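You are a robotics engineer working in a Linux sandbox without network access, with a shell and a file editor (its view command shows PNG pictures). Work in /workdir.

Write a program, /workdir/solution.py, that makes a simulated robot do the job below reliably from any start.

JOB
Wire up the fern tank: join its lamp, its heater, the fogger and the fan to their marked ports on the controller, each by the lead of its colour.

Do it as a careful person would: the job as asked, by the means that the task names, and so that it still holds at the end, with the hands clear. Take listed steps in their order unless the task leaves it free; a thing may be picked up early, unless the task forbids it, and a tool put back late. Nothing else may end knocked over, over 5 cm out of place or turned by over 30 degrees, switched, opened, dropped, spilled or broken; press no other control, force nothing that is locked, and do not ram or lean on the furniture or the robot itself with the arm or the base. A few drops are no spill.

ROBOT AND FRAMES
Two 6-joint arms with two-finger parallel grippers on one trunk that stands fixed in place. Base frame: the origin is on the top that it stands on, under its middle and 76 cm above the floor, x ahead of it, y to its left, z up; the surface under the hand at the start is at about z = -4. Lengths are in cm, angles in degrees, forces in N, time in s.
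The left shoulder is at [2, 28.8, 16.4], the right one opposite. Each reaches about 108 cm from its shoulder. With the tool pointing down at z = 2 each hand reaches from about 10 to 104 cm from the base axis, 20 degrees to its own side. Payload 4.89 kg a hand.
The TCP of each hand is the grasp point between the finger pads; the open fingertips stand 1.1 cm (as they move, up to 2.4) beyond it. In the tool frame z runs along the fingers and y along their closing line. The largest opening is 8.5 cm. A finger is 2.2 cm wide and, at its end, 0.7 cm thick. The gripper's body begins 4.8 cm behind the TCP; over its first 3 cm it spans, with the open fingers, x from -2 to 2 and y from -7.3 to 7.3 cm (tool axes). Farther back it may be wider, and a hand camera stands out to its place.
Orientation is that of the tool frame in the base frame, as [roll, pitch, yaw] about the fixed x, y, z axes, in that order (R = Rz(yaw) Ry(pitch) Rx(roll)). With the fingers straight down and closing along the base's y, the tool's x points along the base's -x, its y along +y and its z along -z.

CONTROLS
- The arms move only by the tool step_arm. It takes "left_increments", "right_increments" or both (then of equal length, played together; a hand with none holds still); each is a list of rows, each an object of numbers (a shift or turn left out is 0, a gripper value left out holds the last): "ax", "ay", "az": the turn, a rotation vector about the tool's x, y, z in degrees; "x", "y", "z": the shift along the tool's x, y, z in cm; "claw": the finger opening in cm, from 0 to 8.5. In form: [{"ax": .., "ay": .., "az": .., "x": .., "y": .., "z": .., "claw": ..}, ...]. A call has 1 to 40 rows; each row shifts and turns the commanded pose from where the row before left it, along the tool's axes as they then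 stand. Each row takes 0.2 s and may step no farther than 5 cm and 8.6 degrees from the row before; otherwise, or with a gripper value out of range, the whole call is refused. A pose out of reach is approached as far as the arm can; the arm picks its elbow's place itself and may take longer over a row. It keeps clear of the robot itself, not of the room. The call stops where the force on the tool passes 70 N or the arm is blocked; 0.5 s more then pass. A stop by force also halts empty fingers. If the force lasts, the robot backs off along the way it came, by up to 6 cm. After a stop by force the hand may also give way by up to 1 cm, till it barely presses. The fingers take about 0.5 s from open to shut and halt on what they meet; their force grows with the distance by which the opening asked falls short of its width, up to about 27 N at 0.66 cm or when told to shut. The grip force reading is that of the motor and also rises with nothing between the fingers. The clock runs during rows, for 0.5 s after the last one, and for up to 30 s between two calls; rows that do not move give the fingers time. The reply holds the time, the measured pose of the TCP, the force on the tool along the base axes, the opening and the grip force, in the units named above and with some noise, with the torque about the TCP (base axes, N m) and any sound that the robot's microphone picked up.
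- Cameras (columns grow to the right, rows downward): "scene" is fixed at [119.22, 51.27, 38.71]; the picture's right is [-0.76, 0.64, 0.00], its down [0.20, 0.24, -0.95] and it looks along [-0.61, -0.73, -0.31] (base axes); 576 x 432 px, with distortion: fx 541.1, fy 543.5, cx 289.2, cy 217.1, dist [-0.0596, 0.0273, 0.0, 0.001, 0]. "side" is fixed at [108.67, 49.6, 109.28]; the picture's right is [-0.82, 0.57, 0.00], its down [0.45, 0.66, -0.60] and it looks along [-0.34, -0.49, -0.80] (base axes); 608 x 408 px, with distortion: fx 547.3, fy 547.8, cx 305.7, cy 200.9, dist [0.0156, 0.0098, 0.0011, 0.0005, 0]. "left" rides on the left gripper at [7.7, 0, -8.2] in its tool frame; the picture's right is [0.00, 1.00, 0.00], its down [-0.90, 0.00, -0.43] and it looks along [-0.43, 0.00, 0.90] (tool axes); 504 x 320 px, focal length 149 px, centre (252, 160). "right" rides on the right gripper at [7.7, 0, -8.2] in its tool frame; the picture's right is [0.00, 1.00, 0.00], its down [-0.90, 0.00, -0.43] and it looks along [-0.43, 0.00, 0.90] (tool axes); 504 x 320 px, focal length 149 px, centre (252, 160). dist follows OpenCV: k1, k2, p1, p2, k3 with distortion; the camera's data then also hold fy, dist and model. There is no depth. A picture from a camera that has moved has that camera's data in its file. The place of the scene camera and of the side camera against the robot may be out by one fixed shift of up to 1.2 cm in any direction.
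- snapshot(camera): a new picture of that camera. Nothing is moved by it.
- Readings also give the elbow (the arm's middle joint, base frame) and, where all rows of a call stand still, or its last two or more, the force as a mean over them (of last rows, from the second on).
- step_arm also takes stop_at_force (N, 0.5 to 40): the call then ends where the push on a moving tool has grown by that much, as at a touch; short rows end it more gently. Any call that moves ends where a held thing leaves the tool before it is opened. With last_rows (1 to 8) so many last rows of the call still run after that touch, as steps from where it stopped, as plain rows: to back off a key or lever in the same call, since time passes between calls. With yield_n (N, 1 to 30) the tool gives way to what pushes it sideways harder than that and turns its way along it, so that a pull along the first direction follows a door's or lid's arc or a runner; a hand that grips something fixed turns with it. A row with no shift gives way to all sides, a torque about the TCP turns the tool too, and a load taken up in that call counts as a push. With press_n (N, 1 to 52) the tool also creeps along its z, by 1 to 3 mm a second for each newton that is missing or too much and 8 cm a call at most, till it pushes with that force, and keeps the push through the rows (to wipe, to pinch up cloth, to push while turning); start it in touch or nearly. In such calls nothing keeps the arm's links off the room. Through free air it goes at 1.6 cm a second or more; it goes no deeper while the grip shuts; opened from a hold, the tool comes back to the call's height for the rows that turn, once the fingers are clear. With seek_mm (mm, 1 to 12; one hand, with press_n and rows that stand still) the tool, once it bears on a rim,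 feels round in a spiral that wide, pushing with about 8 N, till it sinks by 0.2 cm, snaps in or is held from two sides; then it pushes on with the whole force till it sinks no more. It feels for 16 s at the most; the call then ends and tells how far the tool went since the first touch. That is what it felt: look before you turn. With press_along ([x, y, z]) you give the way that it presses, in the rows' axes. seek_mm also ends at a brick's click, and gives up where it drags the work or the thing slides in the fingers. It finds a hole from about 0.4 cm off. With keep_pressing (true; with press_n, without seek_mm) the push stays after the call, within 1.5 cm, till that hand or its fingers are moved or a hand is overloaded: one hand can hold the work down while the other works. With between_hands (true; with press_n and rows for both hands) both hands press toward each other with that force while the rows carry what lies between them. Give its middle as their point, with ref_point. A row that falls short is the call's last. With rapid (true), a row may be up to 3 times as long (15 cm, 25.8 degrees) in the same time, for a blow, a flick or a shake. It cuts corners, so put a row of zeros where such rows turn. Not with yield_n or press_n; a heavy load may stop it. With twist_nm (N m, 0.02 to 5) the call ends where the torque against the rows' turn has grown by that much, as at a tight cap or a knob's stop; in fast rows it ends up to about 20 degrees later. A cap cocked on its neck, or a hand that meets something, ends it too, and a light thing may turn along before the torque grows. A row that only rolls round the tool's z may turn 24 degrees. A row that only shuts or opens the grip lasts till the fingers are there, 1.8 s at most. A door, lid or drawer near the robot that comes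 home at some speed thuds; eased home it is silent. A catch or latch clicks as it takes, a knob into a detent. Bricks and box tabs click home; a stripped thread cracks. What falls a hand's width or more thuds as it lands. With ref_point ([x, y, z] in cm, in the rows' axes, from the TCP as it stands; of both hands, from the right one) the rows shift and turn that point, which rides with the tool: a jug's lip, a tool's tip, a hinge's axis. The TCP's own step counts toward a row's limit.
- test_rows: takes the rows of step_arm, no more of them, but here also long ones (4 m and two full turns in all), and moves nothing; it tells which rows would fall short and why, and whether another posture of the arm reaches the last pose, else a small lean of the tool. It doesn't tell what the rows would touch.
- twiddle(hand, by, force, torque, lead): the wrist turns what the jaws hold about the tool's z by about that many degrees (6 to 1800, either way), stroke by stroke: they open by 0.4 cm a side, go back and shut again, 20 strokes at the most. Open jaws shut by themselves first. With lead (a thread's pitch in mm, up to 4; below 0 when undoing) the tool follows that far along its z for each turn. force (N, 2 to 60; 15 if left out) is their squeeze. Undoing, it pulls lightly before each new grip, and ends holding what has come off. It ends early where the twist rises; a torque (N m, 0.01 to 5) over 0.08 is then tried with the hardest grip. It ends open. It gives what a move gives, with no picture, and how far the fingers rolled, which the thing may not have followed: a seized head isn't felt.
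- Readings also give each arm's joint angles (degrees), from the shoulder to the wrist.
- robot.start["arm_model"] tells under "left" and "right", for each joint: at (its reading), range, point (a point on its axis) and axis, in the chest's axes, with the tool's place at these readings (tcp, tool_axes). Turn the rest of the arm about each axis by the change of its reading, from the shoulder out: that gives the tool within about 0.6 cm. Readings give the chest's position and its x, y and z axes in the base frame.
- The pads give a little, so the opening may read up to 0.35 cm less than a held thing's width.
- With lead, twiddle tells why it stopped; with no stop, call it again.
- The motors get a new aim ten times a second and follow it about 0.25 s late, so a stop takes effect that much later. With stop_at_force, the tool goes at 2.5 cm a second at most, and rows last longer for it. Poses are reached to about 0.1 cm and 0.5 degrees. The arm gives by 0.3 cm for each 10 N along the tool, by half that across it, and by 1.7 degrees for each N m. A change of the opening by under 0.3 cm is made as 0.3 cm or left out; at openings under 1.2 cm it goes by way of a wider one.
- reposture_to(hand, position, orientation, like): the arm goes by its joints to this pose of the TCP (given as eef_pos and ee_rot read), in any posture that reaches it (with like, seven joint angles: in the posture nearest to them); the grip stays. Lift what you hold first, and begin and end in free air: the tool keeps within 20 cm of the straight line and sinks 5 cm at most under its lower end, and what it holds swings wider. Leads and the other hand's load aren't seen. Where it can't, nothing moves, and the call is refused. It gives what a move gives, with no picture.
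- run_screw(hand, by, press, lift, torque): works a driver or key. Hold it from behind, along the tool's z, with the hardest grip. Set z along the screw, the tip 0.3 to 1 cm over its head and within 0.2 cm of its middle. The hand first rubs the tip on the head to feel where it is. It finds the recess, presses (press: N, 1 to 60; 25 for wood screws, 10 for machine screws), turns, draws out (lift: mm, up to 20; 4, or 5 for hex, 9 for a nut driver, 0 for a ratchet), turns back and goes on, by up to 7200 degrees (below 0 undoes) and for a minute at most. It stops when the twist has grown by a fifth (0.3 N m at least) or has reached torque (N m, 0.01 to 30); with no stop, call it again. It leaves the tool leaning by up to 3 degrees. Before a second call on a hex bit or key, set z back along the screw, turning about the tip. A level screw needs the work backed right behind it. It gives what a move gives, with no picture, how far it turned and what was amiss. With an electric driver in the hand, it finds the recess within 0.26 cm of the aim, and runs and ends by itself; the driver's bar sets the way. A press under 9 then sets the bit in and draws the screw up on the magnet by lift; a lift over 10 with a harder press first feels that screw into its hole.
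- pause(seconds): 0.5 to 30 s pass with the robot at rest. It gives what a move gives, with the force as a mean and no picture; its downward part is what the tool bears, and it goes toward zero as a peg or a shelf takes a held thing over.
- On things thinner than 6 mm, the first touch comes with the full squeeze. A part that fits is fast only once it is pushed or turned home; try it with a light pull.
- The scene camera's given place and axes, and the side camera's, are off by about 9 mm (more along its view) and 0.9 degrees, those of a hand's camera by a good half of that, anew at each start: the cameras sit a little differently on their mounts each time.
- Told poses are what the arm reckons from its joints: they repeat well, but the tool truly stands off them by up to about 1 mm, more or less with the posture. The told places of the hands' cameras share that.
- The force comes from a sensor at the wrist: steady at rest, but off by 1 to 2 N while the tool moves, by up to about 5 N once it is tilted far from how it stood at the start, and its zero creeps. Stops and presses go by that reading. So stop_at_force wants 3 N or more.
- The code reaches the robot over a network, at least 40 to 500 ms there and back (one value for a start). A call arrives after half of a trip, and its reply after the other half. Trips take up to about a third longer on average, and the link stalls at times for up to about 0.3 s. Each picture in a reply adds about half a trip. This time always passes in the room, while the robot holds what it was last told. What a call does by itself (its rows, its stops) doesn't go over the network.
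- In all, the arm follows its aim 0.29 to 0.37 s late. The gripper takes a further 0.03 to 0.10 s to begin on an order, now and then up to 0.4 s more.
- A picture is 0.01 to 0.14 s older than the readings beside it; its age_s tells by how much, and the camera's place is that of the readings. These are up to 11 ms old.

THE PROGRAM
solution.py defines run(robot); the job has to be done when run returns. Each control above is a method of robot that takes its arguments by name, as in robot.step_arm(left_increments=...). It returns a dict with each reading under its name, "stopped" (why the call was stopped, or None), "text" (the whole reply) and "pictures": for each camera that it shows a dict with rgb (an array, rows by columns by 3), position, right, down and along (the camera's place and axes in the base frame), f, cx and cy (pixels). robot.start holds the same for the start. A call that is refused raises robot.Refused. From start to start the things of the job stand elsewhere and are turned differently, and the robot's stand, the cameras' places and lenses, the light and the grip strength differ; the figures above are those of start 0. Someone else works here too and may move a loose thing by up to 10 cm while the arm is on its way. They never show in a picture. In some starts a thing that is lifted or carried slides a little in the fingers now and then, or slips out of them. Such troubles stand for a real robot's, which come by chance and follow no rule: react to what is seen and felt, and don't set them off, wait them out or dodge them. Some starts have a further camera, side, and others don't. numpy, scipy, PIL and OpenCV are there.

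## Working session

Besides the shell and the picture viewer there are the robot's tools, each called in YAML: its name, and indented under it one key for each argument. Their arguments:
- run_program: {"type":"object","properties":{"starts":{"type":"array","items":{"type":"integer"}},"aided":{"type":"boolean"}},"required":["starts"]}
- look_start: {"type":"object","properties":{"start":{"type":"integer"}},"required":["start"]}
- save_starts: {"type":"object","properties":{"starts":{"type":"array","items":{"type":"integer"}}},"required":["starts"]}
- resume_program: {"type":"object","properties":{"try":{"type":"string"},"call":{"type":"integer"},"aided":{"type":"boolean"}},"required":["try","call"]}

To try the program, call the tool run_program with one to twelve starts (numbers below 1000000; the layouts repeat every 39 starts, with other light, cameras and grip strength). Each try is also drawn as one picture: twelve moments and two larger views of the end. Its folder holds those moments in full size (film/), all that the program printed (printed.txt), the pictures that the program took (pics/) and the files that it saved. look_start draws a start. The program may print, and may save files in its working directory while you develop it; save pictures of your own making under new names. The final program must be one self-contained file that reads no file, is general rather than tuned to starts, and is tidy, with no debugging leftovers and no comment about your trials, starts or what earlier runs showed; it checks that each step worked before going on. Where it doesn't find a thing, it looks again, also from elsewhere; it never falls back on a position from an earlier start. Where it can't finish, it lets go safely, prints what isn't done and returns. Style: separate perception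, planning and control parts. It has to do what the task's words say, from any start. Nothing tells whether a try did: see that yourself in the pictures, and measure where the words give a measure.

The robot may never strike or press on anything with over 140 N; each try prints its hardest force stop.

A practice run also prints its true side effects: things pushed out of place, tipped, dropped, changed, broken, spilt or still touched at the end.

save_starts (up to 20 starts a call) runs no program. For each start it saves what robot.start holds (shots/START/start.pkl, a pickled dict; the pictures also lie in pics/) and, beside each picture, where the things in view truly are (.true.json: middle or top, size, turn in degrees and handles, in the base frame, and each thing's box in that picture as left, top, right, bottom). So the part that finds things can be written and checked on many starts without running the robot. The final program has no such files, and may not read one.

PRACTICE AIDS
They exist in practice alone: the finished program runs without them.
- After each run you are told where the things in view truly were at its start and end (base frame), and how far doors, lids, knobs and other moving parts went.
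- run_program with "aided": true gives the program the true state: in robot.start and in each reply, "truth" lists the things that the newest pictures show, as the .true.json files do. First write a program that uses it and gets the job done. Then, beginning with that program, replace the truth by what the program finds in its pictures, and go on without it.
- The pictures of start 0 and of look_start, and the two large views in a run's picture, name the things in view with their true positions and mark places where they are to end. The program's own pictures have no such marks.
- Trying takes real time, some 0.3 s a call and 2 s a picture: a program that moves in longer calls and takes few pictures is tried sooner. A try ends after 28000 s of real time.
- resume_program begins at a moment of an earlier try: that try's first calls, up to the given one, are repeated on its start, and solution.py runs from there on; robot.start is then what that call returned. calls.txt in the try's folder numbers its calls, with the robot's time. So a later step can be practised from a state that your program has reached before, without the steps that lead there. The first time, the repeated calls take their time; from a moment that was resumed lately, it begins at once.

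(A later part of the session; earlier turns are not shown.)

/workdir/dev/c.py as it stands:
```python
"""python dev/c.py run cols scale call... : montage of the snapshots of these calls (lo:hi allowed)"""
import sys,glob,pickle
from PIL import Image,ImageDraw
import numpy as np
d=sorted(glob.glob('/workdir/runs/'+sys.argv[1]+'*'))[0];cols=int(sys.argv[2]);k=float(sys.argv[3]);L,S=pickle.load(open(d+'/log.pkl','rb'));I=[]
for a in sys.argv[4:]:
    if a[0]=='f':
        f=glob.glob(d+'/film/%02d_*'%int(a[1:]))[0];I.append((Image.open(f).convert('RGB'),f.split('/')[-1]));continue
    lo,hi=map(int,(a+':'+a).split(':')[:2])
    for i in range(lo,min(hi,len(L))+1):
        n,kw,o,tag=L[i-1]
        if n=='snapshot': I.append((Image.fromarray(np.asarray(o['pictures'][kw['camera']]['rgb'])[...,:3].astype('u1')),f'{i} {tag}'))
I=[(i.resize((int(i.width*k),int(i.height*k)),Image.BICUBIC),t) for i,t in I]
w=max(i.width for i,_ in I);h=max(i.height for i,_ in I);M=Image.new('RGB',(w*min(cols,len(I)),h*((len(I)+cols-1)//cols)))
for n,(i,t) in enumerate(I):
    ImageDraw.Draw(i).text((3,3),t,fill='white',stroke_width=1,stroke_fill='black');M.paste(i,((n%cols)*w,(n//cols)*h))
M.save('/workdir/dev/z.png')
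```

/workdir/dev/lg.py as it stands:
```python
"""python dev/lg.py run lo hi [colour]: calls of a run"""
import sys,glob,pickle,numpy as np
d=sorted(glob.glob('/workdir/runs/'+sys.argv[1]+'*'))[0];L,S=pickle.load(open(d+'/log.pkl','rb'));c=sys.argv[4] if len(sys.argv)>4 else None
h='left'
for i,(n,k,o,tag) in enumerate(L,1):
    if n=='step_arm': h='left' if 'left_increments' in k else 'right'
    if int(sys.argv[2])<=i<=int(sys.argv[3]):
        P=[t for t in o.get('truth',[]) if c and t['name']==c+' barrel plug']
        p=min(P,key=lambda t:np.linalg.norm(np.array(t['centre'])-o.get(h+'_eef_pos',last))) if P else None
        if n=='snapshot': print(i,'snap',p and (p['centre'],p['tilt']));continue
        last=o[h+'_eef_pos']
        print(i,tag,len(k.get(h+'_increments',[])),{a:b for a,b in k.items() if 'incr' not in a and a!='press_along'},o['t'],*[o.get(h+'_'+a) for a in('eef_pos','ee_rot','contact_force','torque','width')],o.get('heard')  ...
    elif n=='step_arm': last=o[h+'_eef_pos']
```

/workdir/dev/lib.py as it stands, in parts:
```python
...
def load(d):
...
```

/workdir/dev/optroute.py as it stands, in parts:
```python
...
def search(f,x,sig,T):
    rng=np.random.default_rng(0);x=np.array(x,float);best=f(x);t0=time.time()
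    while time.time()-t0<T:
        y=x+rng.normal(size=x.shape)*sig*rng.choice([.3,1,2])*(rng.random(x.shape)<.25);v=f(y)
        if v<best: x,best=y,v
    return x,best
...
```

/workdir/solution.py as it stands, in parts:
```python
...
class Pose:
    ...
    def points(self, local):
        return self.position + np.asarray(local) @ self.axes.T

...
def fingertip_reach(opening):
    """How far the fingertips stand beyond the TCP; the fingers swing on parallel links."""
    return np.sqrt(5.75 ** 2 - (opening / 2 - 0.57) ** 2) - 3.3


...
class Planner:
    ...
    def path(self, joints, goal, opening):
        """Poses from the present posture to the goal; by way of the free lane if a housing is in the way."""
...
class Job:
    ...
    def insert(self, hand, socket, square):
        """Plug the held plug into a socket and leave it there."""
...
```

```bash
cd /workdir && head -20 runs/028_start7/notes.txt; python dev/lg.py 028_start7 60 102 yellow | cut -c1-300
```

```text
#19 25s sighted left 8.0,0.0,-8.4 -0.1,0.1,0.0 ports -0.0,-0.1,-0.2
#40 71s sighted right 8.6,0.7,-8.3 0.5,0.3,0.1 ports 0.1,0.0,-0.0
#44 76s found red 20.3,14.7 0 sc 0.75 ('-0.2,0.0,0.1', 90)
#51 88s held True 0.2,-0.0,2.3 1.31 -0.2,0.0,-0.0,0.4
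#59 104s in heater ('-1.5,-0.1,-0.0', 91)
#63 108s found yellow 20.3,7.8 2 sc 0.63 ('-0.1,0.1,0.1', 90)
#70 120s held True 0.2,0.0,2.3 1.31 -0.5,0.0,0.1,-0.1
#102 198s laid 23.4,7.1,0.0
#106 203s found yellow 24.1,6.9 -66 sc 0.58 ('-0.3,-0.2,0.1', 90)
#118 220s found yellow 24.1,7.0 -66 sc 0.57 ('-0.2,-0.2,0.1', 90)
#126 231s found yellow 24.1,7.0 -66 sc 0.58 ('-0.2,-0.2,0.1', 90)
#138 258s found yellow -19.3,9.2 -161 sc 0.66 ('-0.1,0.1,0.1', 90)
#153 280s found yellow -19.8,8.9 -155 sc 0.64 ('-0.1,0.1,0.1', 89)
#159 290s held True 0.2,-0.0,2.3 1.31 0.1,-0.0,0.0,1.0
#167 305s in controller's lamp port ('-1.3,0.1,0.1', 90)
#171 310s found red -24.8,14.9 -165 sc 0.74 ('-0.0,0.1,0.1', 90)
#178 322s held True 0.2,0.0,2.3 1.31 0.2,-0.1,-0.0,-0.0
#186 336s in controller's heater port ('-1.3,0.1,0.1', 90)
#190 342s found green -36.1,10.8 -180 sc 0.87 ('-0.1,0.1,0.1', 90)
#205 365s found green -36.4,10.9 -179 sc 0.86 ('-0.0,0.1,0.1', 90)
60 find 5 {} 106.0 [95.75, -12.91, 7.9] [159.6, 11.5, 86.0] [-0.3, 0.7, -1.3] [-0.11, -0.11, -0.06] 2.39    ([96.9, -13.9, -2.3], 90)
61 snap ([96.9, -13.9, -2.3], 90)
62 find 6 {} 108.1 [85.7, -12.82, 8.11] [179.7, 12.1, 90.1] [0.1, 1.0, -0.5] [-0.13, 0.01, -0.01] 2.39    ([96.9, -13.9, -2.3], 90)
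63 snap ([96.9, -13.9, -2.3], 90)
64 pick 16 {} 112.5 [96.08, -14.0, 4.15] [180.0, 29.9, -177.4] [-0.3, 0.9, -0.8] [-0.1, -0.08, -0.09] 2.39    ([96.9, -13.9, -2.3], 90)
65 pick 1 {} 113.4 [96.08, -14.0, 4.15] [-180.0, 29.9, -177.5] [-0.2, 0.9, -0.8] [-0.11, -0.07, -0.09] 2.81    ([96.9, -13.9, -2.3], 90)
66 snap ([96.9, -13.9, -2.3], 90)
67 pick 5 {} 115.4 [96.49, -13.98, 0.63] [-179.9, 29.9, -173.9] [-0.2, 0.2, -0.1] [-0.03, -0.02, -0.03] 2.81    ([96.9, -13.9, -2.3], 90)
68 pick 5 {'stop_at_force': 5.0} 117.1 [96.51, -14.06, -0.2] [-179.9, 29.9, -173.9] [0.2, 0.6, 0.2] [-0.06, 0.06, -0.04] 2.81    ([96.9, -13.9, -2.3], 90)
69 pick 1 {} 118.2 [96.51, -14.07, -0.21] [179.5, 29.8, -174.2] [-0.2, 0.7, 0.1] [-0.08, -0.01, -0.06] 1.31    ([97.0, -14.0, -2.3], 90)
70 pick 5 {} 119.9 [96.5, -13.97, 4.25] [-179.9, 29.9, -173.9] [-0.3, 1.0, -0.9] [-0.11, -0.06, -0.11] 1.31    ([97.0, -13.9, 2.2], 90)
71 aim 8 {} 122.3 [96.42, -13.88, 19.45] [-179.9, 29.8, -173.9] [0.3, 0.1, -0.5] [-0.01, 0.01, -0.04] 1.31    ([96.9, -13.8, 17.4], 90)
72 aim 17 {} 126.6 [94.77, -15.56, 20.5] [145.9, 25.7, 73.9] [0.9, 1.2, -0.7] [-0.15, 0.06, -0.16] 1.31    ([95.8, -16.0, 18.7], 90)
73 snap ([95.8, -16.0, 18.7], 90)
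74 aim 6 {} 128.7 [88.46, -15.55, 18.1] [162.9, 28.3, 82.1] [1.2, 1.3, -0.9] [-0.18, 0.09, -0.13] 1.31    ([89.0, -16.0, 16.1], 90)
75 snap ([89.0, -16.0, 16.1], 90)
76 insert 9 {} 131.5 [93.14, -17.29, 15.39] [151.5, 26.7, 76.4] [0.7, 2.0, -1.5] [-0.32, 0.0, -0.18] 1.31    ([94.0, -17.7, 13.5], 90)
77 insert 17 {'stop_at_force': 18.0} 135.8 [93.07, -19.44, 15.36] [151.8, 26.2, 77.1] [2.5, 7.2, -2.3] [-0.09, -0.02, 0.0] 1.31   stopped in row 17 (right hand): the force on the tool changed by as much as was asked; the ([93.9, -19.9, 13.4], 89)
78 insert 21 {'press_n': 20.0, 'ref_point': [-1.7182518608218993, 0.0, 3.4506729940831]} 140.7 [93.07, -20.16, 15.75] [151.2, 26.2, 76.4] [1.9, 19.0, 4.1] [-0.05, -0.09, -0.27] 1.31    ([94.0, -20.6, 13.9], 90)
79 insert 1 {} 141.8 [93.07, -20.11, 15.72] [151.2, 26.5, 76.3] [-0.4, 11.2, 4.1] [-0.2, -0.11, -0.12] 1.31    ([94.0, -20.6, 13.8], 90)
80 insert 6 {} 143.7 [93.14, -17.94, 15.26] [152.3, 27.4, 76.5] [-2.3, -4.7, -2.6] [-0.15, 0.02, -0.22] 1.31    ([94.0, -18.4, 13.4], 91)
81 insert 17 {'stop_at_force': 18.0} 146.8 [92.91, -18.92, 15.66] [152.3, 26.5, 77.0] [-2.1, 5.9, -5.0] [-0.04, -0.08, -0.08] 1.29   stopped in row 12 (right hand): the force on the tool changed by as much as was asked; the ([93.7, -19.4, 13.8], 90)
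82 insert 21 {'press_n': 20.0, 'ref_point': [-1.7182518608218993, 0.0, 3.4506729940831]} 151.7 [92.57, -20.87, 16.29] [152.7, 26.5, 76.4] [-16.7, 17.5, 6.6] [0.17, 0.15, -0.62] 1.31    ([93.4, -21.3, 14.4], 89)
83 insert 1 {} 152.6 [92.53, -20.83, 16.21] [152.7, 26.8, 76.4] [-16.7, 9.6, 6.8] [-0.03, 0.38, -0.64] 1.31    ([93.3, -21.3, 14.3], 89)
84 insert 6 {} 154.5 [93.36, -18.03, 15.24] [150.8, 27.5, 75.9] [-10.3, -5.6, 10.2] [-0.48, 0.18, -0.53] 1.31    ([94.2, -18.5, 13.4], 90)
85 insert 17 {'stop_at_force': 18.0} 156.6 [93.33, -18.07, 15.29] [150.8, 26.4, 76.5] [1.0, 2.7, -0.3] [-0.11, 0.06, -0.23] 1.31   stopped in row 7 (right hand): the force on the tool changed by as much as was asked; the  ([94.2, -18.5, 13.4], 89)
86 insert 21 {'press_n': 20.0, 'ref_point': [-1.7182518608218993, 0.0, 3.4506729940831]} 161.5 [92.9, -20.14, 15.95] [151.2, 26.3, 76.6] [-13.9, 16.3, 10.2] [-0.13, 0.2, -0.4] 1.31    ([93.8, -20.6, 14.1], 89)
87 insert 1 {} 162.5 [92.92, -19.9, 15.83] [151.4, 26.5, 76.4] [-16.2, 12.3, 8.8] [-0.11, 0.26, -0.47] 1.31    ([93.8, -20.4, 14.0], 89)
88 insert 6 {} 164.4 [93.55, -17.92, 15.22] [151.7, 27.5, 76.3] [-15.3, 0.8, 7.3] [-0.4, 0.22, -0.58] 1.31    ([94.4, -18.4, 13.4], 91)
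89 insert 17 {'stop_at_force': 18.0} 167.1 [93.49, -18.54, 15.56] [151.4, 26.5, 76.7] [3.9, 6.4, -1.9] [0.03, -0.04, -0.09] 1.31   stopped in row 10 (right hand): the force on the tool changed by as much as was asked; the ([94.4, -19.0, 13.7], 90)
90 insert 21 {'press_n': 20.0, 'ref_point': [-1.7182518608218993, 0.0, 3.4506729940831]} 172.0 [92.99, -20.42, 16.0] [152.0, 26.6, 76.1] [-18.9, 16.8, 6.2] [0.04, 0.2, -0.65] 1.31    ([93.8, -20.9, 14.1], 90)
91 insert 1 {} 173.0 [92.97, -20.34, 15.86] [152.5, 26.8, 76.6] [-20.6, 11.4, 5.2] [-0.07, 0.25, -0.57] 1.31    ([93.8, -20.8, 14.0], 90)
92 insert 6 {} 175.1 [93.56, -18.24, 15.21] [150.2, 26.8, 76.6] [11.2, -3.7, 0.1] [-0.28, -0.23, 0.08] 1.29    ([94.5, -18.7, 13.4], 90)
93 insert 17 {'stop_at_force': 18.0} 178.4 [93.3, -19.24, 15.78] [150.2, 25.9, 77.0] [2.1, 5.9, -3.0] [0.0, -0.03, -0.13] 1.29   stopped in row 13 (right hand): the force on the tool changed by as much as was asked; the ([94.2, -19.7, 13.9], 90)
94 insert 21 {'press_n': 20.0, 'ref_point': [-1.7182518608218993, 0.0, 3.4506729940831]} 183.3 [93.18, -22.24, 16.99] [149.6, 26.0, 76.4] [-5.9, 14.9, 17.4] [-0.16, -0.09, -0.39] 1.31    ([94.0, -22.6, 15.3], 86)
95 insert 1 {} 184.2 [93.17, -22.03, 16.92] [149.5, 26.2, 76.2] [-4.9, 11.9, 17.3] [-0.18, 0.08, -0.32] 1.31    ([94.0, -22.4, 15.2], 86)
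96 insert 10 {} 187.0 [93.3, -15.73, 17.58] [152.0, 26.3, 77.2] [0.4, 5.3, 0.0] [0.07, -0.03, 0.02] 1.31    ([94.1, -16.1, 15.8], 86)
97 lay_down 8 {} 189.4 [94.08, -11.05, 6.7] [159.9, 14.4, 85.6] [-0.6, 0.7, -1.2] [-0.11, -0.14, -0.03] 1.31    ([94.7, -10.9, 4.8], 81)
98 snap ([94.7, -11.0, 4.8], 81)
99 lay_down 11 {} 193.0 [99.3, -14.19, 2.26] [-178.8, 30.4, 150.8] [2.8, 8.5, 1.3] [-0.59, 0.29, -0.38] 1.29    ([99.6, -14.4, 0.3], 95)
100 lay_down 7 {'stop_at_force': 5.0} 194.3 [99.33, -14.18, 2.18] [-179.3, 30.4, 150.6] [1.9, 5.4, -2.5] [-0.3, 0.0, -0.24] 1.29   stopped in row 3 (right hand): the force on the tool changed by as much as was asked; the  ([99.6, -14.4, 0.2], 95)
101 lay_down 1 {} 196.3 [99.29, -14.12, 2.15] [-178.8, 30.5, 150.7] [1.2, 3.5, -0.8] [-0.28, 0.01, -0.16] 2.81    ([100.5, -14.7, -2.3], 90)
102 lay_down 4 {} 197.8 [99.4, -14.47, 4.73] [179.3, 29.4, 150.5] [0.0, 6.9, -2.9] [-0.4, -0.18, -0.4] 2.76    ([100.5, -14.7, -2.3], 90)
```

```bash
cd /workdir && python - <<'E'
import pickle
for r,cs in (('028_start7',[100,101,113,114]),('028_start10',[45,46]),('028_start14',[77,78,79])):
    L,S=pickle.load(open(f'runs/{r}/log.pkl','rb'))
    print(r,S['bench'])
    for c in cs:
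        print(c,L[c-1][2]['text'][:1500].replace('\n',' | '))
        print()
E
python dev/c.py 028_start7 3 1.2 70:76
```

```text
028_start7 (array([ 76.75558073, -21.89859748,   0.        ]), np.float64(0.21350747577922646))
100 t: 194.3 | left_eef_pos: [44.89, 54.97, 27.82] | left_ee_rot: [179.8, 0.1, 179.9] | left_contact_force: [-0.4, 0.4, 0.0] | left_torque: [-0.07, -0.05, 0.0] | left_width: 2.0 | left_finger_force: 0.1 | left_joint angles: [-37.5, -13.8, 0.0, 112.2, 98.6, 90.1, -37.5] | left_elbow: [-1.58, 35.31, 57.7] | right_eef_pos: [99.33, -14.18, 2.18] | right_ee_rot: [-179.3, 30.4, 150.6] | right_contact_force: [1.9, 5.4, -2.5] | right_torque: [-0.3, 0.0, -0.24] | right_width: 1.29 | right_finger_force: 27.3 | right_joint angles: [13.8, 74.8, 0.0, 27.6, 125.1, 110.8, 39.1] | right_elbow: [45.7, -31.59, 27.59] | right joints allow a turn about the tool's z of: [130.0, -210.0] | the right forearm leant on something, up to 19 N | chest position: [0.01, -0.01, 16.39] | chest axes: [[1.0, 0.0, 0.0], [0.0, 1.0, 0.0], [0.0, 0.0, 1.0]] | stopped in row 3 (right hand): the force on the tool changed by as much as was asked; the commanded pose now lies on the row's line, as far along as the tool got

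101 t: 196.3 | left_eef_pos: [44.88, 54.97, 27.82] | left_ee_rot: [179.8, 0.1, 179.9] | left_contact_force: [-0.4, 0.4, 0.1] | left_mean force: [-0.46, 0.46, 0.02] | left_torque: [-0.06, -0.05, -0.01] | left_width: 2.0 | left_finger_force: 0.0 | left_joint angles: [-37.5, -13.8, 0.0, 112.2, 98.6, 90.1, -37.5] | left_elbow: [-1.58, 35.31, 57.7] | right_eef_pos: [99.29, -14.12, 2.15] | right_ee_rot: [-178.8, 30.5, 150.7] | right_contact_force: [1.2, 3.5, -0.8] | right_mean force: [1.65, 3.47, -1.2] | right_torque: [-0.28, 0.01, -0.16] | right_width: 2.81 | right_finger_force: 0.0 | right_joint angles: [13.9, 75.1, 0.0, 26.9, 124.4, 111.2, 39.3] | right_elbow: [45.7, -31.5, 27.29] | right joints allow a turn about the tool's z of: [130.0, -210.0] | the right forearm leant on something, up to 16 N | chest position: [0.01, -0.01, 16.39] | chest axes: [[1.0, 0.0, 0.0], [0.0, 1.0, 0.0], [0.0, 0.0, 1.0]]

113 t: 213.6 | left_eef_pos: [44.86, 54.97, 27.87] | left_ee_rot: [179.8, 0.2, 179.9] | left_contact_force: [-0.2, 0.7, 0.0] | left_torque: [-0.11, -0.02, -0.02] | left_width: 2.0 | left_finger_force: 0.1 | left_joint angles: [-37.5, -13.8, 0.0, 112.2, 98.6, 90.1, -37.5] | left_elbow: [-1.58, 35.31, 57.7] | right_eef_pos: [99.9, -14.39, 2.28] | right_ee_rot: [167.9, 29.8, 129.0] | right_contact_force: [0.1, 0.7, 0.1] | right_torque: [-0.08, -0.01, -0.07] | right_width: 2.81 | right_finger_force: 0.1 | right_joint angles: [13.5, 74.6, 0.0, 29.0, 128.6, 110.4, 56.7] | right_elbow: [45.71, -31.8, 27.7] | right joints allow a turn about the tool's z of: [110.0, -230.0] | the right forearm leant on something, up to 56 N | chest position: [-0.01, -0.01, 16.39] | chest axes: [[1.0, -0.0001, 0.0014], [0.0001, 1.0, -0.0003], [-0.0014, 0.0003, 1.0]] | hardest press of base, trunk or arm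 so far: 54 N

114 t: 216.2 | left_eef_pos: [44.88, 54.97, 27.82] | left_ee_rot: [179.8, 0.1, 179.9] | left_contact_force: [-0.3, 0.6, 0.0] | left_torque: [-0.08, -0.04, 0.0] | left_width: 2.0 | left_finger_force: 0.1 | left_joint angles: [-37.5, -13.8, 0.0, 112.2, 98.6, 90.1, -37.5] | left_elbow: [-1.58, 35.31, 57.7] | right_eef_pos: [95.55, -12.92, 6.73] | right_ee_rot: [160.2, 11.5, 86.2] | right_contact_force: [0.9, 0.5, -0.8] | right_torque: [-0.07, 0.07, -0.07] | right_width: 2.81 | right_finger_force: 0.0 | right_joint angles: [14.0, 67.4, 0.0, 32.1, 115.5, 106.3, 103.5] | right_elbow: [43.92, -31.78, 32.68] | right joints allow a turn about the tool's z of: [70.0, -270.0] | the right forearm leant on something, up to 53 N | chest position: [0.01, -0.01, 16.39] | chest axes: [[1.0, 0.0, 0.0], [0.0, 1.0, 0.0], [0.0, 0.0, 1.0]] | hardest press of base, trunk or arm so far: 54 N

028_start10 (array([ 75.69589206, -21.4487573 ,   0.        ]), np.float64(-2.551838621259642))
45 t: 77.7 | left_eef_pos: [44.78, 54.89, 27.9] | left_ee_rot: [-179.8, -0.2, -179.9] | left_contact_force: [0.2, -0.6, 0.6] | left_torque: [0.07, 0.03, 0.01] | left_width: 2.04 | left_finger_force: 0.0 | left_joint angles: [-37.5, -13.6, 0.0, 111.8, 97.8, 90.0, -37.5] | left_elbow: [-1.5, 35.31, 57.7] | right_eef_pos: [101.08, -8.57, 4.56] | right_ee_rot: [179.8, 30.4, 178.3] | right_contact_force: [1.7, -1.3, 0.3] | right_torque: [0.18, 0.15, 0.06] | right_width: 2.0 | right_finger_force: 0.1 | right_joint angles: [13.5, 75.3, 0.0, 24.6, 129.4, 97.4, 13.2] | right_elbow: [45.8, -31.71, 27.19] | right joints allow a turn about the tool's z of: [160.0, -180.0] | the right forearm leant on something, up to 22 N | chest position: [0.01, 0.01, 16.4] | chest axes: [[1.0, 0.0001, 0.0004], [-0.0001, 1.0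, -0.0001], [-0.0004, 0.0001, 1.0]]

46 t: 81.5 | left_eef_pos: [44.79, 54.89, 27.89] | left_ee_rot: [-179.8, -0.2, -179.9] | left_contact_force: [0.5, -0.9, 0.7] | left_torque: [0.11, 0.08, 0.01] | left_width: 2.04 | left_finger_force: 0.0 | left_joint angles: [-37.5, -13.6, 0.0, 111.8, 97.8, 90.0, -37.5] | left_elbow: [-1.5, 35.31, 57.7] | right_eef_pos: [95.27, -10.36, 7.72] | right_ee_rot: [159.9, 11.5, 83.3] | right_contact_force: [2.2, -0.9, 1.0] | right_torque: [0.17, 0.28, -0.07] | right_width: 2.0 | right_finger_force: 0.2 | right_joint angles: [15.9, 69.8, 0.0, 25.5, 110.2, 107.8, 108.2] | right_elbow: [44.2, -30.39, 31.0] | right joints allow a turn about the tool's z of: [60.0, -280.0] | the right forearm leant on something, up to 21 N | chest position: [0.01, 0.01, 16.4] | chest axes: [[1.0, 0.0, 0.0], [0.0, 1.0, 0.0], [0.0, 0.0, 1.0]]

028_start14 (array([ 77.39043658, -21.45129364,   0.        ]), np.float64(-0.6865533778090998))
77 t: 138.5 | left_eef_pos: [44.83, 54.99, 27.85] | left_ee_rot: [-180.0, 0.4, -180.0] | left_contact_force: [-0.2, -0.7, -0.2] | left_torque: [0.1, -0.05, 0.0] | left_width: 2.0 | left_finger_force: 0.1 | left_joint angles: [-37.7, -13.9, 0.0, 112.2, 98.6, 89.8, -37.7] | left_elbow: [-1.7, 35.2, 57.68] | right_eef_pos: [102.55, -12.3, 3.64] | right_ee_rot: [-179.8, 30.6, -179.5] | right_contact_force: [-1.0, 1.7, 0.9] | right_torque: [-0.22, -0.02, -0.16] | right_width: 1.32 | right_finger_force: 24.0 | right_joint angles: [10.8, 75.7, 0.0, 25.3, 131.1, 95.4, 8.9] | right_elbow: [46.31, -33.6, 26.9] | right joints allow a turn about the tool's z of: [160.0, -180.0] | the right forearm leant on something, up to 40 N | chest position: [-0.02, 0.02, 16.4] | chest axes: [[1.0, 0.0, 0.0008], [0.0, 1.0, -0.0003], [-0.0008, 0.0003, 1.0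]] | hardest press of base, trunk or arm so far: 39 N

78 t: 140.8 | left_eef_pos: [44.84, 54.99, 27.84] | left_ee_rot: [-180.0, 0.4, -180.0] | left_contact_force: [-0.3, -0.4, -0.1] | left_torque: [0.05, -0.05, 0.0] | left_width: 2.0 | left_finger_force: 0.1 | left_joint angles: [-37.7, -13.9, 0.0, 112.2, 98.6, 89.8, -37.7] | left_elbow: [-1.7, 35.2, 57.68] | right_eef_pos: [103.11, -12.24, 4.11] | right_ee_rot: [179.7, 32.4, -179.5] | right_contact_force: [-1.1, 1.2, 1.0] | right_torque: [-0.15, -0.03, -0.13] | right_width: 1.32 | right_finger_force: 23.9 | right_joint angles: [10.7, 76.0, 0.0, 25.1, 133.0, 95.2, 8.7] | right_elbow: [46.39, -33.71, 26.7] | right joints allow a turn about the tool's z of: [160.0, -180.0] | the right forearm leant on something, up to 122 N | chest position: [-0.01, 0.02, 16.4] | chest axes: [[1.0, 0.0, 0.0006], [0.0, 1.0, -0.0001], [-0.0006, 0.0001, 1.0]] | hardest press of base, trunk or arm so far: 120 N | stops so far: 1 | stopped in row 5 (right hand): the arm was blocked (forearm on something outside); the commanded pose is now the measured one

79 t: 142.0 | left_eef_pos: [44.83, 54.99, 27.84] | left_ee_rot: [-180.0, 0.4, -180.0] | left_contact_force: [-0.2, -0.5, 0.6] | left_mean force: [-0.18, -0.54, 0.09] | left_torque: [0.07, -0.05, 0.0] | left_width: 2.0 | left_finger_force: 0.0 | left_joint angles: [-37.7, -13.9, 0.0, 112.2, 98.6, 89.8, -37.7] | left_elbow: [-1.7, 35.2, 57.68] | right_eef_pos: [103.01, -12.22, 3.92] | right_ee_rot: [-180.0, 31.9, -179.3] | right_contact_force: [-0.9, 1.4, 1.4] | right_mean force: [-1.04, 1.51, 1.1] | right_torque: [-0.17, 0.04, -0.12] | right_width: 2.8 | right_finger_force: 0.0 | right_joint angles: [10.7, 76.1, 0.0, 24.8, 132.4, 95.3, 8.6] | right_elbow: [46.39, -33.62, 26.6] | right joints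 allow a turn about the tool's z of: [160.0, -180.0] | the right forearm leant on something, up to 24 N | chest position: [-0.01, 0.02, 16.4] | chest axes: [[1.0, 0.0, 0.0004], [0.0, 1.0, -0.0001], [-0.0004, 0.0001, 1.0]] | hardest press of base, trunk or arm so far: 120 N | stops so far: 1
```

```bash
cd /workdir && python - <<'E'
import pickle,glob,numpy as np
L,S=pickle.load(open('runs/028_start7/log.pkl','rb'))
for c in range(72,99):
    n,k,o,tag=L[c-1]
    t=[t for t in o.get('truth',[]) if t['name']=='fern tank']
    if t and n=='step_arm': print(c,{a:b for a,b in t[0].items() if a in('centre','tilt','yaw')},o.get('right_contact_force'),o.get('right_mean force'),o.get('heard'))
print(t)
print()
for d in sorted(glob.glob('runs/02[3-8]*')):
    try: L,S=pickle.load(open(d+'/log.pkl','rb'))
    except: continue
    s=''
    for i,(n,k,o,tag) in enumerate(L,1):
        if n=='step_arm' and tag=='insert' and (k.get('stop_at_force',0)>10 or 'press_n' in k):
            h='left' if 'left_increments' in k else 'right'
            z=o[h+'_eef_pos'][2]
            s+=' '+('L' if z>10 else 'H' if h=='right' else '')+('r' if 'press_n' in k else 'p')+('+' if o.get('heard')=='snap' else '-')
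    print(d,s)
E
```

```text
72 {'centre': [99.5, -26.5, 6.5], 'yaw': -179.0, 'tilt': 0} [0.9, 1.2, -0.7] None None
74 {'centre': [99.5, -26.5, 6.5], 'yaw': -179.0, 'tilt': 0} [1.2, 1.3, -0.9] None None
76 {'centre': [99.5, -26.5, 6.5], 'yaw': -179.0, 'tilt': 0} [0.7, 2.0, -1.5] None None
77 {'centre': [99.5, -26.5, 6.5], 'yaw': -179.0, 'tilt': 0} [2.5, 7.2, -2.3] None None
78 {'centre': [99.5, -26.8, 6.7], 'yaw': -179.0, 'tilt': 3} [1.9, 19.0, 4.1] [1.42, 18.66, 4.22] None
79 {'centre': [99.5, -26.8, 6.7], 'yaw': -179.0, 'tilt': 3} [-0.4, 11.2, 4.1] None None
80 {'centre': [99.1, -25.5, 6.5], 'yaw': 176.0, 'tilt': 0} [-2.3, -4.7, -2.6] None None
81 {'centre': [99.0, -26.1, 6.7], 'yaw': 177.0, 'tilt': 2} [-2.1, 5.9, -5.0] None None
82 {'centre': [98.9, -27.2, 7.0], 'yaw': -179.0, 'tilt': 6} [-16.7, 17.5, 6.6] [-16.79, 17.1, 6.48] None
83 {'centre': [98.9, -27.1, 7.0], 'yaw': -179.0, 'tilt': 6} [-16.7, 9.6, 6.8] None None
84 {'centre': [99.4, -25.6, 6.5], 'yaw': 177.0, 'tilt': 0} [-10.3, -5.6, 10.2] None None
85 {'centre': [99.4, -25.6, 6.5], 'yaw': 177.0, 'tilt': 0} [1.0, 2.7, -0.3] None None
86 {'centre': [99.2, -26.8, 6.8], 'yaw': 180.0, 'tilt': 4} [-13.9, 16.3, 10.2] [-14.19, 16.49, 9.87] None
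87 {'centre': [99.2, -26.7, 6.8], 'yaw': 180.0, 'tilt': 3} [-16.2, 12.3, 8.8] None None
88 {'centre': [99.5, -25.6, 6.5], 'yaw': 176.0, 'tilt': 0} [-15.3, 0.8, 7.3] None None
89 {'centre': [99.5, -25.9, 6.7], 'yaw': 176.0, 'tilt': 2} [3.9, 6.4, -1.9] None None
90 {'centre': [99.3, -27.0, 6.9], 'yaw': -179.0, 'tilt': 4} [-18.9, 16.8, 6.2] [-17.83, 17.94, 5.88] None
91 {'centre': [99.3, -27.0, 6.8], 'yaw': -179.0, 'tilt': 4} [-20.6, 11.4, 5.2] None None
92 {'centre': [99.8, -25.7, 6.5], 'yaw': 178.0, 'tilt': 0} [11.2, -3.7, 0.1] None None
93 {'centre': [99.7, -26.1, 6.8], 'yaw': 179.0, 'tilt': 3} [2.1, 5.9, -3.0] None None
94 {'centre': [99.6, -27.7, 7.4], 'yaw': 180.0, 'tilt': 13} [-5.9, 14.9, 17.4] [-5.59, 14.94, 17.19] None
95 {'centre': [99.6, -27.6, 7.3], 'yaw': 180.0, 'tilt': 12} [-4.9, 11.9, 17.3] None None
96 {'centre': [98.9, -23.4, 7.0], 'yaw': 170.0, 'tilt': 7} [0.4, 5.3, 0.0] None None
97 {'centre': [99.1, -22.3, 6.5], 'yaw': 170.0, 'tilt': 0} [-0.6, 0.7, -1.2] None None
[{'name': 'fern tank', 'centre': [99.1, -22.3, 6.5], 'size': [20.0, 10.0, 19.0], 'yaw': 170.0, 'tilt': 0, 'foot_top_z': [-3.0, 16.0]}]

runs/023_start0  Hp+ Lp+ p+ p+ p+ p+ p+ p+
runs/023_start11  Hp+ Lp+ p+ p+ p+ p+ p+ p+
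runs/023_start15  Hp+ Lp+ p+ p+ p+ p+ p+ p+
runs/023_start2  Hp+ Lp+ p+ p+ p+ p+ p+ p+
runs/024_start12  Hp+ Lp+ p+ p+ p+ p+ p+ p+
runs/024_start16  Hp+ Lp+ p+ p+ p+ p+ p+ p+
runs/024_start26  Hp+ Lp+ p+ p+ p+ p+ p+ p+
runs/024_start3  Hp+ Lp+ p+ p+ p+ p- p- p- p- p- p+ p+ p+
runs/024_start5  Hp+ Lp+ p+ p+ p+ p+ p+ p+
runs/024_start6  Hp+ Lp+
runs/027_start13  Hp+ Lp+ p+ p+ p+ p+ p+ p+
runs/027_start19  Hp+ Lp+ p- r+ p- r+ p- r+ p+ p+ p+
runs/027_start27  Hp+ Lp+ p+ p+ p+ p+ p+ p+
runs/027_start31  Hp+ Lp+ p+ p+ p+ p+ p+ p+
runs/027_start4  Hp+ Lp+ p+ p+ p+ p+ p+ p+
runs/027_start6  Hp+ Lp+ p+ p+ p+ p+ p+ p- r+
runs/028_start10  Hp+ Lp- Lr+ p+ p+ p+ p+ p+ p+
runs/028_start14 
runs/028_start7  Hp+ Lp- Lr- Lp- Lr- Lp- Lr- Lp- Lr- Lp- Lr- p+ p+ p+ p+ p+ p+ p+
runs/028_start9  Hp+ Lp+ p+ p+ p- r+ p+ p- r+ p+
```

View /workdir/dev/z.png

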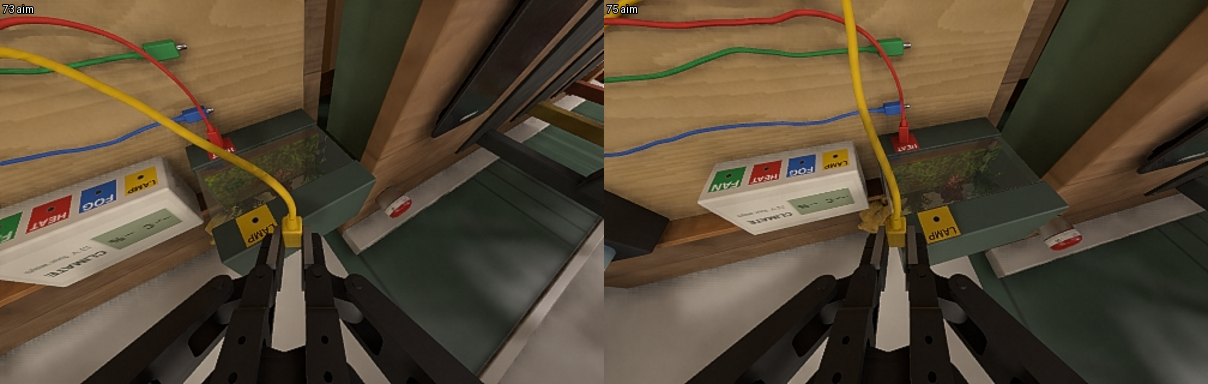

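```bash
cd /workdir && cat > dev/t.py <<'E'
import pickle,glob,sys,numpy as np
sys.path.insert(0,'/workdir')
from solution import *
for d in sorted(glob.glob('runs/02[3-8]*')):
    try: L,S=pickle.load(open(d+'/log.pkl','rb'))
    except: continue
    prev=None
    for i,(n,k,o,tag) in enumerate(L,1):
        if n!='step_arm': continue
        h='left' if 'left_increments' in k else 'right'
        if tag=='insert' and (k.get('stop_at_force',0)>10):
            p=prev; P=Pose(np.array(p[h+'_eef_pos']),Rotation.from_euler('xyz',p[h+'_ee_rot'],degrees=True).as_matrix())
            T=[t for t in p['truth'] if 'plug' in t['name']]
            t=min(T,key=lambda t:np.linalg.norm(t['centre']-P.points([0.2,0,2.3])))
            r=k[h+'_increments'][0];ax=np.array([r['x'],r['y'],r['z']]);ax/=np.linalg.norm(ax)
            loc=(t['centre']-P.position)@P.axes
            tip=fingertip_reach(1.3)
            lead=np.array([-1.1,0,tip])@ax-(loc@ax+1.35)
            print(d[5:],i,h[0],t['name'][:3],'z%.0f'%P.position[2],'loc',loc.round(2),'finger lead %.2f'%lead,o.get('heard'),(o['stopped'] or '')[11:17])
        prev=o
E
python dev/t.py | sort -k12 -t' ' | awk '{print}' > /tmp/o.txt; python - <<'E'
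import re
R=[]
for l in open('/tmp/o.txt'):
    m=re.search(r'lead (\S+) (\S+)',l);R.append((float(m[1]),m[2],l.strip()))
R.sort()
for r in R[-42:]: print(r[2])
print('fails among the rest',[r[2] for r in R[:-42] if r[1]=='None'],len(R))
import numpy as np
print(np.percentile([r[0] for r in R],[0,5,25,50,75,95,100]))
E
```

```text
028_start10 108 l yel z2 loc [ 0.26 -0.04  2.27] finger lead -0.08 snap row 16
024_start3 215 l blu z2 loc [0.19 0.05 2.13] finger lead -0.07 None row 12
023_start15 62 r red z2 loc [ 0.29 -0.06  2.29] finger lead -0.07 snap row 17
024_start12 254 l blu z3 loc [ 0.3  -0.08  2.32] finger lead -0.07 snap row 17
024_start16 120 l yel z3 loc [ 0.28 -0.06  2.26] finger lead -0.07 snap row 18
027_start4 228 l blu z2 loc [0.24 0.   2.2 ] finger lead -0.07 snap row 16
027_start6 176 l gre z2 loc [ 0.26 -0.08  2.26] finger lead -0.07 snap row 15
023_start15 278 l blu z3 loc [0.33 0.05 2.35] finger lead -0.06 snap row 17
027_start13 61 r red z2 loc [0.29 0.02 2.27] finger lead -0.06 snap row 15
024_start12 235 l blu z2 loc [ 0.27 -0.09  2.21] finger lead -0.05 snap row 17
027_start6 61 r red z2 loc [0.29 0.04 2.26] finger lead -0.05 snap row 17
028_start10 288 l blu z2 loc [ 0.26 -0.04  2.21] finger lead -0.05 snap row 13
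028_start7 57 r red z1 loc [ 0.3  -0.04  2.26] finger lead -0.04 snap row 17
028_start7 522 l gre z2 loc [ 0.3  -0.01  2.22] finger lead -0.03 snap row 15
023_start15 298 l gre z2 loc [0.33 0.07 2.28] finger lead -0.02 snap row 17
024_start6 81 r yel z15 loc [0.31 0.05 2.23] finger lead -0.02 snap
027_start27 61 r red z2 loc [ 0.33 -0.02  2.24] finger lead -0.00 snap row 16
028_start10 129 l red z3 loc [ 0.35 -0.03  2.27] finger lead -0.00 snap row 16
023_start11 99 r yel z16 loc [ 0.37 -0.02  2.27] finger lead 0.01 snap row 21
023_start15 143 l red z3 loc [0.33 0.04 2.18] finger lead 0.02 snap row 18
023_start15 99 r yel z15 loc [ 0.38 -0.06  2.25] finger lead 0.03 snap row 20
028_start9 142 r yel z15 loc [0.36 0.04 2.22] finger lead 0.03 snap row 17
023_start11 62 r red z2 loc [ 0.39 -0.04  2.23] finger lead 0.05 snap row 19
028_start10 237 l blu z2 loc [0.37 0.01 2.17] finger lead 0.06 snap row 16
024_start3 217 l blu z2 loc [0.3  0.03 2.03] finger lead 0.07 None row 13
024_start6 61 r red z2 loc [0.47 0.09 2.34] finger lead 0.07 snap row 20
027_start31 61 r red z2 loc [ 0.37 -0.07  2.13] finger lead 0.08 snap row 17
024_start26 81 r yel z16 loc [0.46 0.02 2.28] finger lead 0.09 snap row 22
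024_start3 219 l blu z2 loc [0.37 0.02 2.08] finger lead 0.11 None row 16
027_start19 81 r yel z15 loc [0.41 0.01 2.11] finger lead 0.13 snap row 17
027_start31 81 r yel z16 loc [ 0.45 -0.1   2.16] finger lead 0.13 snap row 17
027_start6 81 r yel z15 loc [0.44 0.05 2.13] finger lead 0.15 snap row 17
027_start27 81 r yel z16 loc [0.48 0.02 2.09] finger lead 0.20 snap row 17
024_start12 81 r yel z16 loc [0.54 0.02 2.15] finger lead 0.22 snap row 22
024_start3 221 l blu z2 loc [0.44 0.   1.97] finger lead 0.23 None row 15
024_start3 223 l blu z2 loc [0.47 0.02 2.  ] finger lead 0.23 None row 13
028_start10 83 r yel z15 loc [ 0.57 -0.01  2.14] finger lead 0.25 None row 17
028_start7 93 r yel z15 loc [0.61 0.03 2.  ] finger lead 0.36 None row 13
028_start7 89 r yel z15 loc [0.61 0.   1.97] finger lead 0.37 None row 10
028_start7 81 r yel z15 loc [0.64 0.02 2.  ] finger lead 0.38 None row 12
028_start7 85 r yel z15 loc [ 0.63 -0.04  1.98] finger lead 0.38 None row 7
028_start7 77 r yel z15 loc [ 0.67 -0.03  2.01] finger lead 0.41 None row 17
fails among the rest ['028_start9 237 l gre z2 loc [ 0.01 -0.03  2.45] finger lead -0.39 None row 11', '028_start9 329 l blu z2 loc [0.06 0.   2.42] finger lead -0.33 None row 6', '027_start19 104 l yel z2 loc [ 0.08 -0.    2.43] finger lead -0.32 None row 6', '027_start19 125 l red z2 loc [ 0.08 -0.02  2.36] finger lead -0.28 None row 7', '027_start19 164 l gre z2 loc [0.14 0.02 2.43] finger lead -0.27 None row 8', '027_start6 253 l gre z2 loc [ 0.18 -0.05  2.4 ] finger lead -0.22 None row 7'] 156
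[-0.65   -0.42   -0.28   -0.175  -0.07    0.2225  0.41  ]
```

```bash
cd /workdir && python - <<'E'
import glob,re,collections,numpy as np
D=collections.defaultdict(list);F=collections.defaultdict(list)
for d in sorted(glob.glob('runs/02[3-8]*')):
    try: N=open(d+'/notes.txt').read().split('\n')
    except: continue
    for l in N:
        w=l.split()
        if len(w)<3: continue
        if w[2]=='found':
            c=w[3];al=float(w[4].split(',')[0]);m=re.search(r"\('(\S+)',",l);fe=m and list(map(float,m[1].split(',')))
        if w[2]=='held' and w[3]=='True' and ',' in w[-1]:
            k=(c,'R' if al>12 and c in('red','yellow') else 'L');D[k].append(list(map(float,w[-1].split(','))));F[k].append(fe or [0,0,0])
for k,v in sorted(D.items()):
    v=np.array(v);print(k,len(v),'inhand mean',v.mean(0).round(2),'sd',v.std(0).round(2),'x range',v[:,0].min(),v[:,0].max(),'| first look',np.mean(F[k],0).round(2))
E
python dev/c.py 028_start7 2 1.6 63 66
```

```text
('blue', 'L') 42 inhand mean [0.09 0.   0.04 0.25] sd [0.12 0.05 0.05 1.69] x range -0.2 0.5 | first look [0.07 0.01 0.1 ]
('green', 'L') 59 inhand mean [ 0.12 -0.01  0.02  0.2 ] sd [0.24 0.04 0.04 0.83] x range -0.2 1.7 | first look [0.01 0.06 0.1 ]
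('red', 'L') 19 inhand mean [0.08 0.   0.02 0.06] sd [0.12 0.06 0.04 0.38] x range -0.1 0.3 | first look [0.02 0.1  0.1 ]
('red', 'R') 21 inhand mean [-0.01  0.    0.02  0.16] sd [0.14 0.05 0.04 0.51] x range -0.2 0.2 | first look [-0.03  0.    0.1 ]
('yellow', 'L') 19 inhand mean [0.08 0.   0.01 0.23] sd [0.11 0.05 0.04 0.78] x range -0.1 0.3 | first look [-0.05  0.07  0.1 ]
('yellow', 'R') 19 inhand mean [-0.14 -0.02  0.03  0.45] sd [0.19 0.04 0.04 0.87] x range -0.5 0.2 | first look [0.   0.02 0.1 ]
```

View /workdir/dev/z.png

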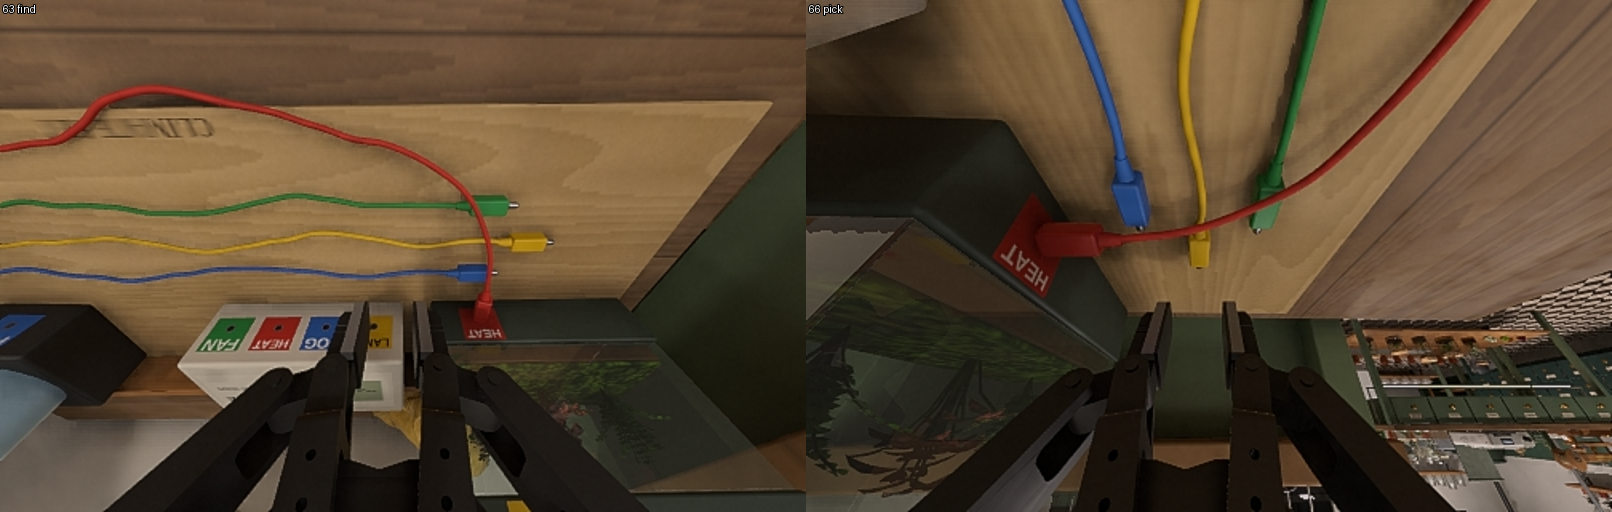

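```bash
cd /workdir && cat dev/lib2.py dev/inh.py | head -80
```

```text
import sys,pickle,glob,json
import numpy as np
from PIL import Image,ImageDraw
for f in sorted(glob.glob('/workdir/src/[a-e]_*.py')): exec(open(f).read())
np.set_printoptions(precision=2,suppress=True,linewidth=170)
def toolpose(pic):
    A=np.array([pic['right'],pic['down'],pic['along']]).T@CAMERA_AXES.T
    return Pose(np.array(pic['position'])-A@CAMERA_PLACE,A)
def mk(pic,mount,w):
    return View(pic,toolpose(pic),mount if isinstance(mount,Pose) else Pose(*mount),w)
def loadrun(r):
    """shots: list of dict(call,side,tag,pic,w,truth,mount)"""
    d=sorted(glob.glob('/workdir/runs/'+r+'*'))[0];L,S=pickle.load(open(d+'/log.pkl','rb'));out=[];w={};T={}
    M={v[0]:v for v in S['views']}
    for i,(n,k,o,tag) in enumerate(L,1):
        for h in('left','right'):
            if h+'_width' in o: w[h]=o[h+'_width']
        for t in o.get('truth',[]): T.setdefault(t['name'],t)
        if n=='snapshot' and k['camera'] in w:
            h=k['camera'];pic=o['pictures'][h];e=dict(call=i,side=h,tag=tag,pic=pic,w=w[h],truth=o.get('truth',[]),mount=None)
            if i in M:
                t=toolpose(pic);e['mount']=(t.axes.T@(M[i][3]-t.position),t.axes.T@M[i][4])
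            out.append(e)
    return out,T
def draw(view,box,k,pts=(),gamma=1,lines=()):
    x0,y0,x1,y1=box=[int(v) for v in box]
    a=Image.fromarray((255*(view.rgb/255)**gamma).astype('u1')).crop(box).resize(((x1-x0)*k,(y1-y0)*k),Image.BICUBIC);d=ImageDraw.Draw(a)
    for u,v in pts: X,Y=(u-x0+.5)*k,(v-y0+.5)*k;d.ellipse([X-1,Y-1,X+1,Y+1],fill='magenta')
    for L in lines: d.line([((u-x0+.5)*k,(v-y0+.5)*k) for u,v in L],fill='cyan')
    return a
def sheet(ims,cols=3,out='/workdir/dev/z.png'):
    w=max(i.width for i in ims);h=max(i.height for i in ims)
    M=Image.new('RGB',(w*cols,h*((len(ims)+cols-1)//cols)))
    for k,i in enumerate(ims): M.paste(i,((k%cols)*w,(k//cols)*h))
    M.save(out)
def true_holes(T):
    H={}
    def at(n,a,z): t=T[n];R=level(t['yaw']-180);return np.append((np.array(t['centre'])+R@[a,5,0])[:2],z)
    for c,a in zip(('green','red','blue','yellow'),(-6.75,-2.25,2.25,6.75)): H[c,'port']=at('controller',a,.4)
    H['red','in']=at('fern tank',-5.5,-.4);H['yellow','in']=at('fern tank',-5.5,13);H['blue','in']=at('fogger',0,0.);H['green','in']=at('airing fan',0,0.)
    return H
def setup(n,side='right',T=None):
    """planner from truth for start n"""
    st=pickle.load(open(f'/workdir/shots/{n}/start.pkl','rb'))
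    J=json.load(open(glob.glob(f'/workdir/shots/{n}/pics/*scene.true.json')[0]))['things'];b=[t for t in J if t['name']=='climate set board'][0]
    yaw=b['yaw']%360-180;P=lambda a,z:np.append((np.array(b['centre'])+level(yaw)@[a,-3,0])[:2],z)
    lab={c:[Socket(c,P(8+a,.4),-90),Socket(c,P(*d),-90)] for c,a,d in(('yellow',6.75,(25,13)),('red',-2.25,(25,-.4)),('blue',2.25,(-20,0)),('green',-6.75,(-32.5,0)))}
    B=Bench(lab);K=Kinematics(st['arm_model'][side],np.array(st['chest position']),ELBOW_CEILING if side=='right' else np.inf)
    return Planner(K,B,posture(24,56,48,0,90,114) if side=='right' else np.array([20,45,0,70,115,80,-60.])),B
exec(open('/workdir/dev/lib2.py').read())
nom=pinched(Pose(np.zeros(3),grip(0,30)),Plug('',grip(0,30)@[.25,0,2.3],0,0));E=[]
for r in [d.split('/')[-1] for a in sys.argv[1:] for d in sorted(glob.glob('/workdir/runs/'+a+'*'))]:
    S,T=loadrun(r);V=[]
    for e in S:
        if not(1.1<e['w']<1.5) or e['mount'] is None or e['tag']!='insert': V=[];continue
        v=mk(e['pic'],e['mount'],e['w']);c=v.tool.points(nom.position);V.append(v)
        if len(V)!=2: continue
        P=[t for t in e['truth'] if 'barrel' in t['name']]
        t=min(P,key=lambda t:np.linalg.norm(t['centre']-c));col=t['name'].split()[0]
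        A=v.tool.axes@nom.axes;across=np.cross(c-v.position,A[:,1]);across/=np.linalg.norm(across)
        d=(t['centre']+.15*A[:,0]-c)@across;b=sign_of_slide(V,col,nom)
        E.append([b]+[sign_of_slide(V,col,nom.shifted(k*nom.axes[:,2])) for k in(-.7,-.5,.5,.7)])
        if b>0: print(r,e['call'],col,f'true {d:.2f} sign {b:.3f}')
E=np.array(E);print(len(E),np.percentile(E,[5,50,95],axis=0))
```

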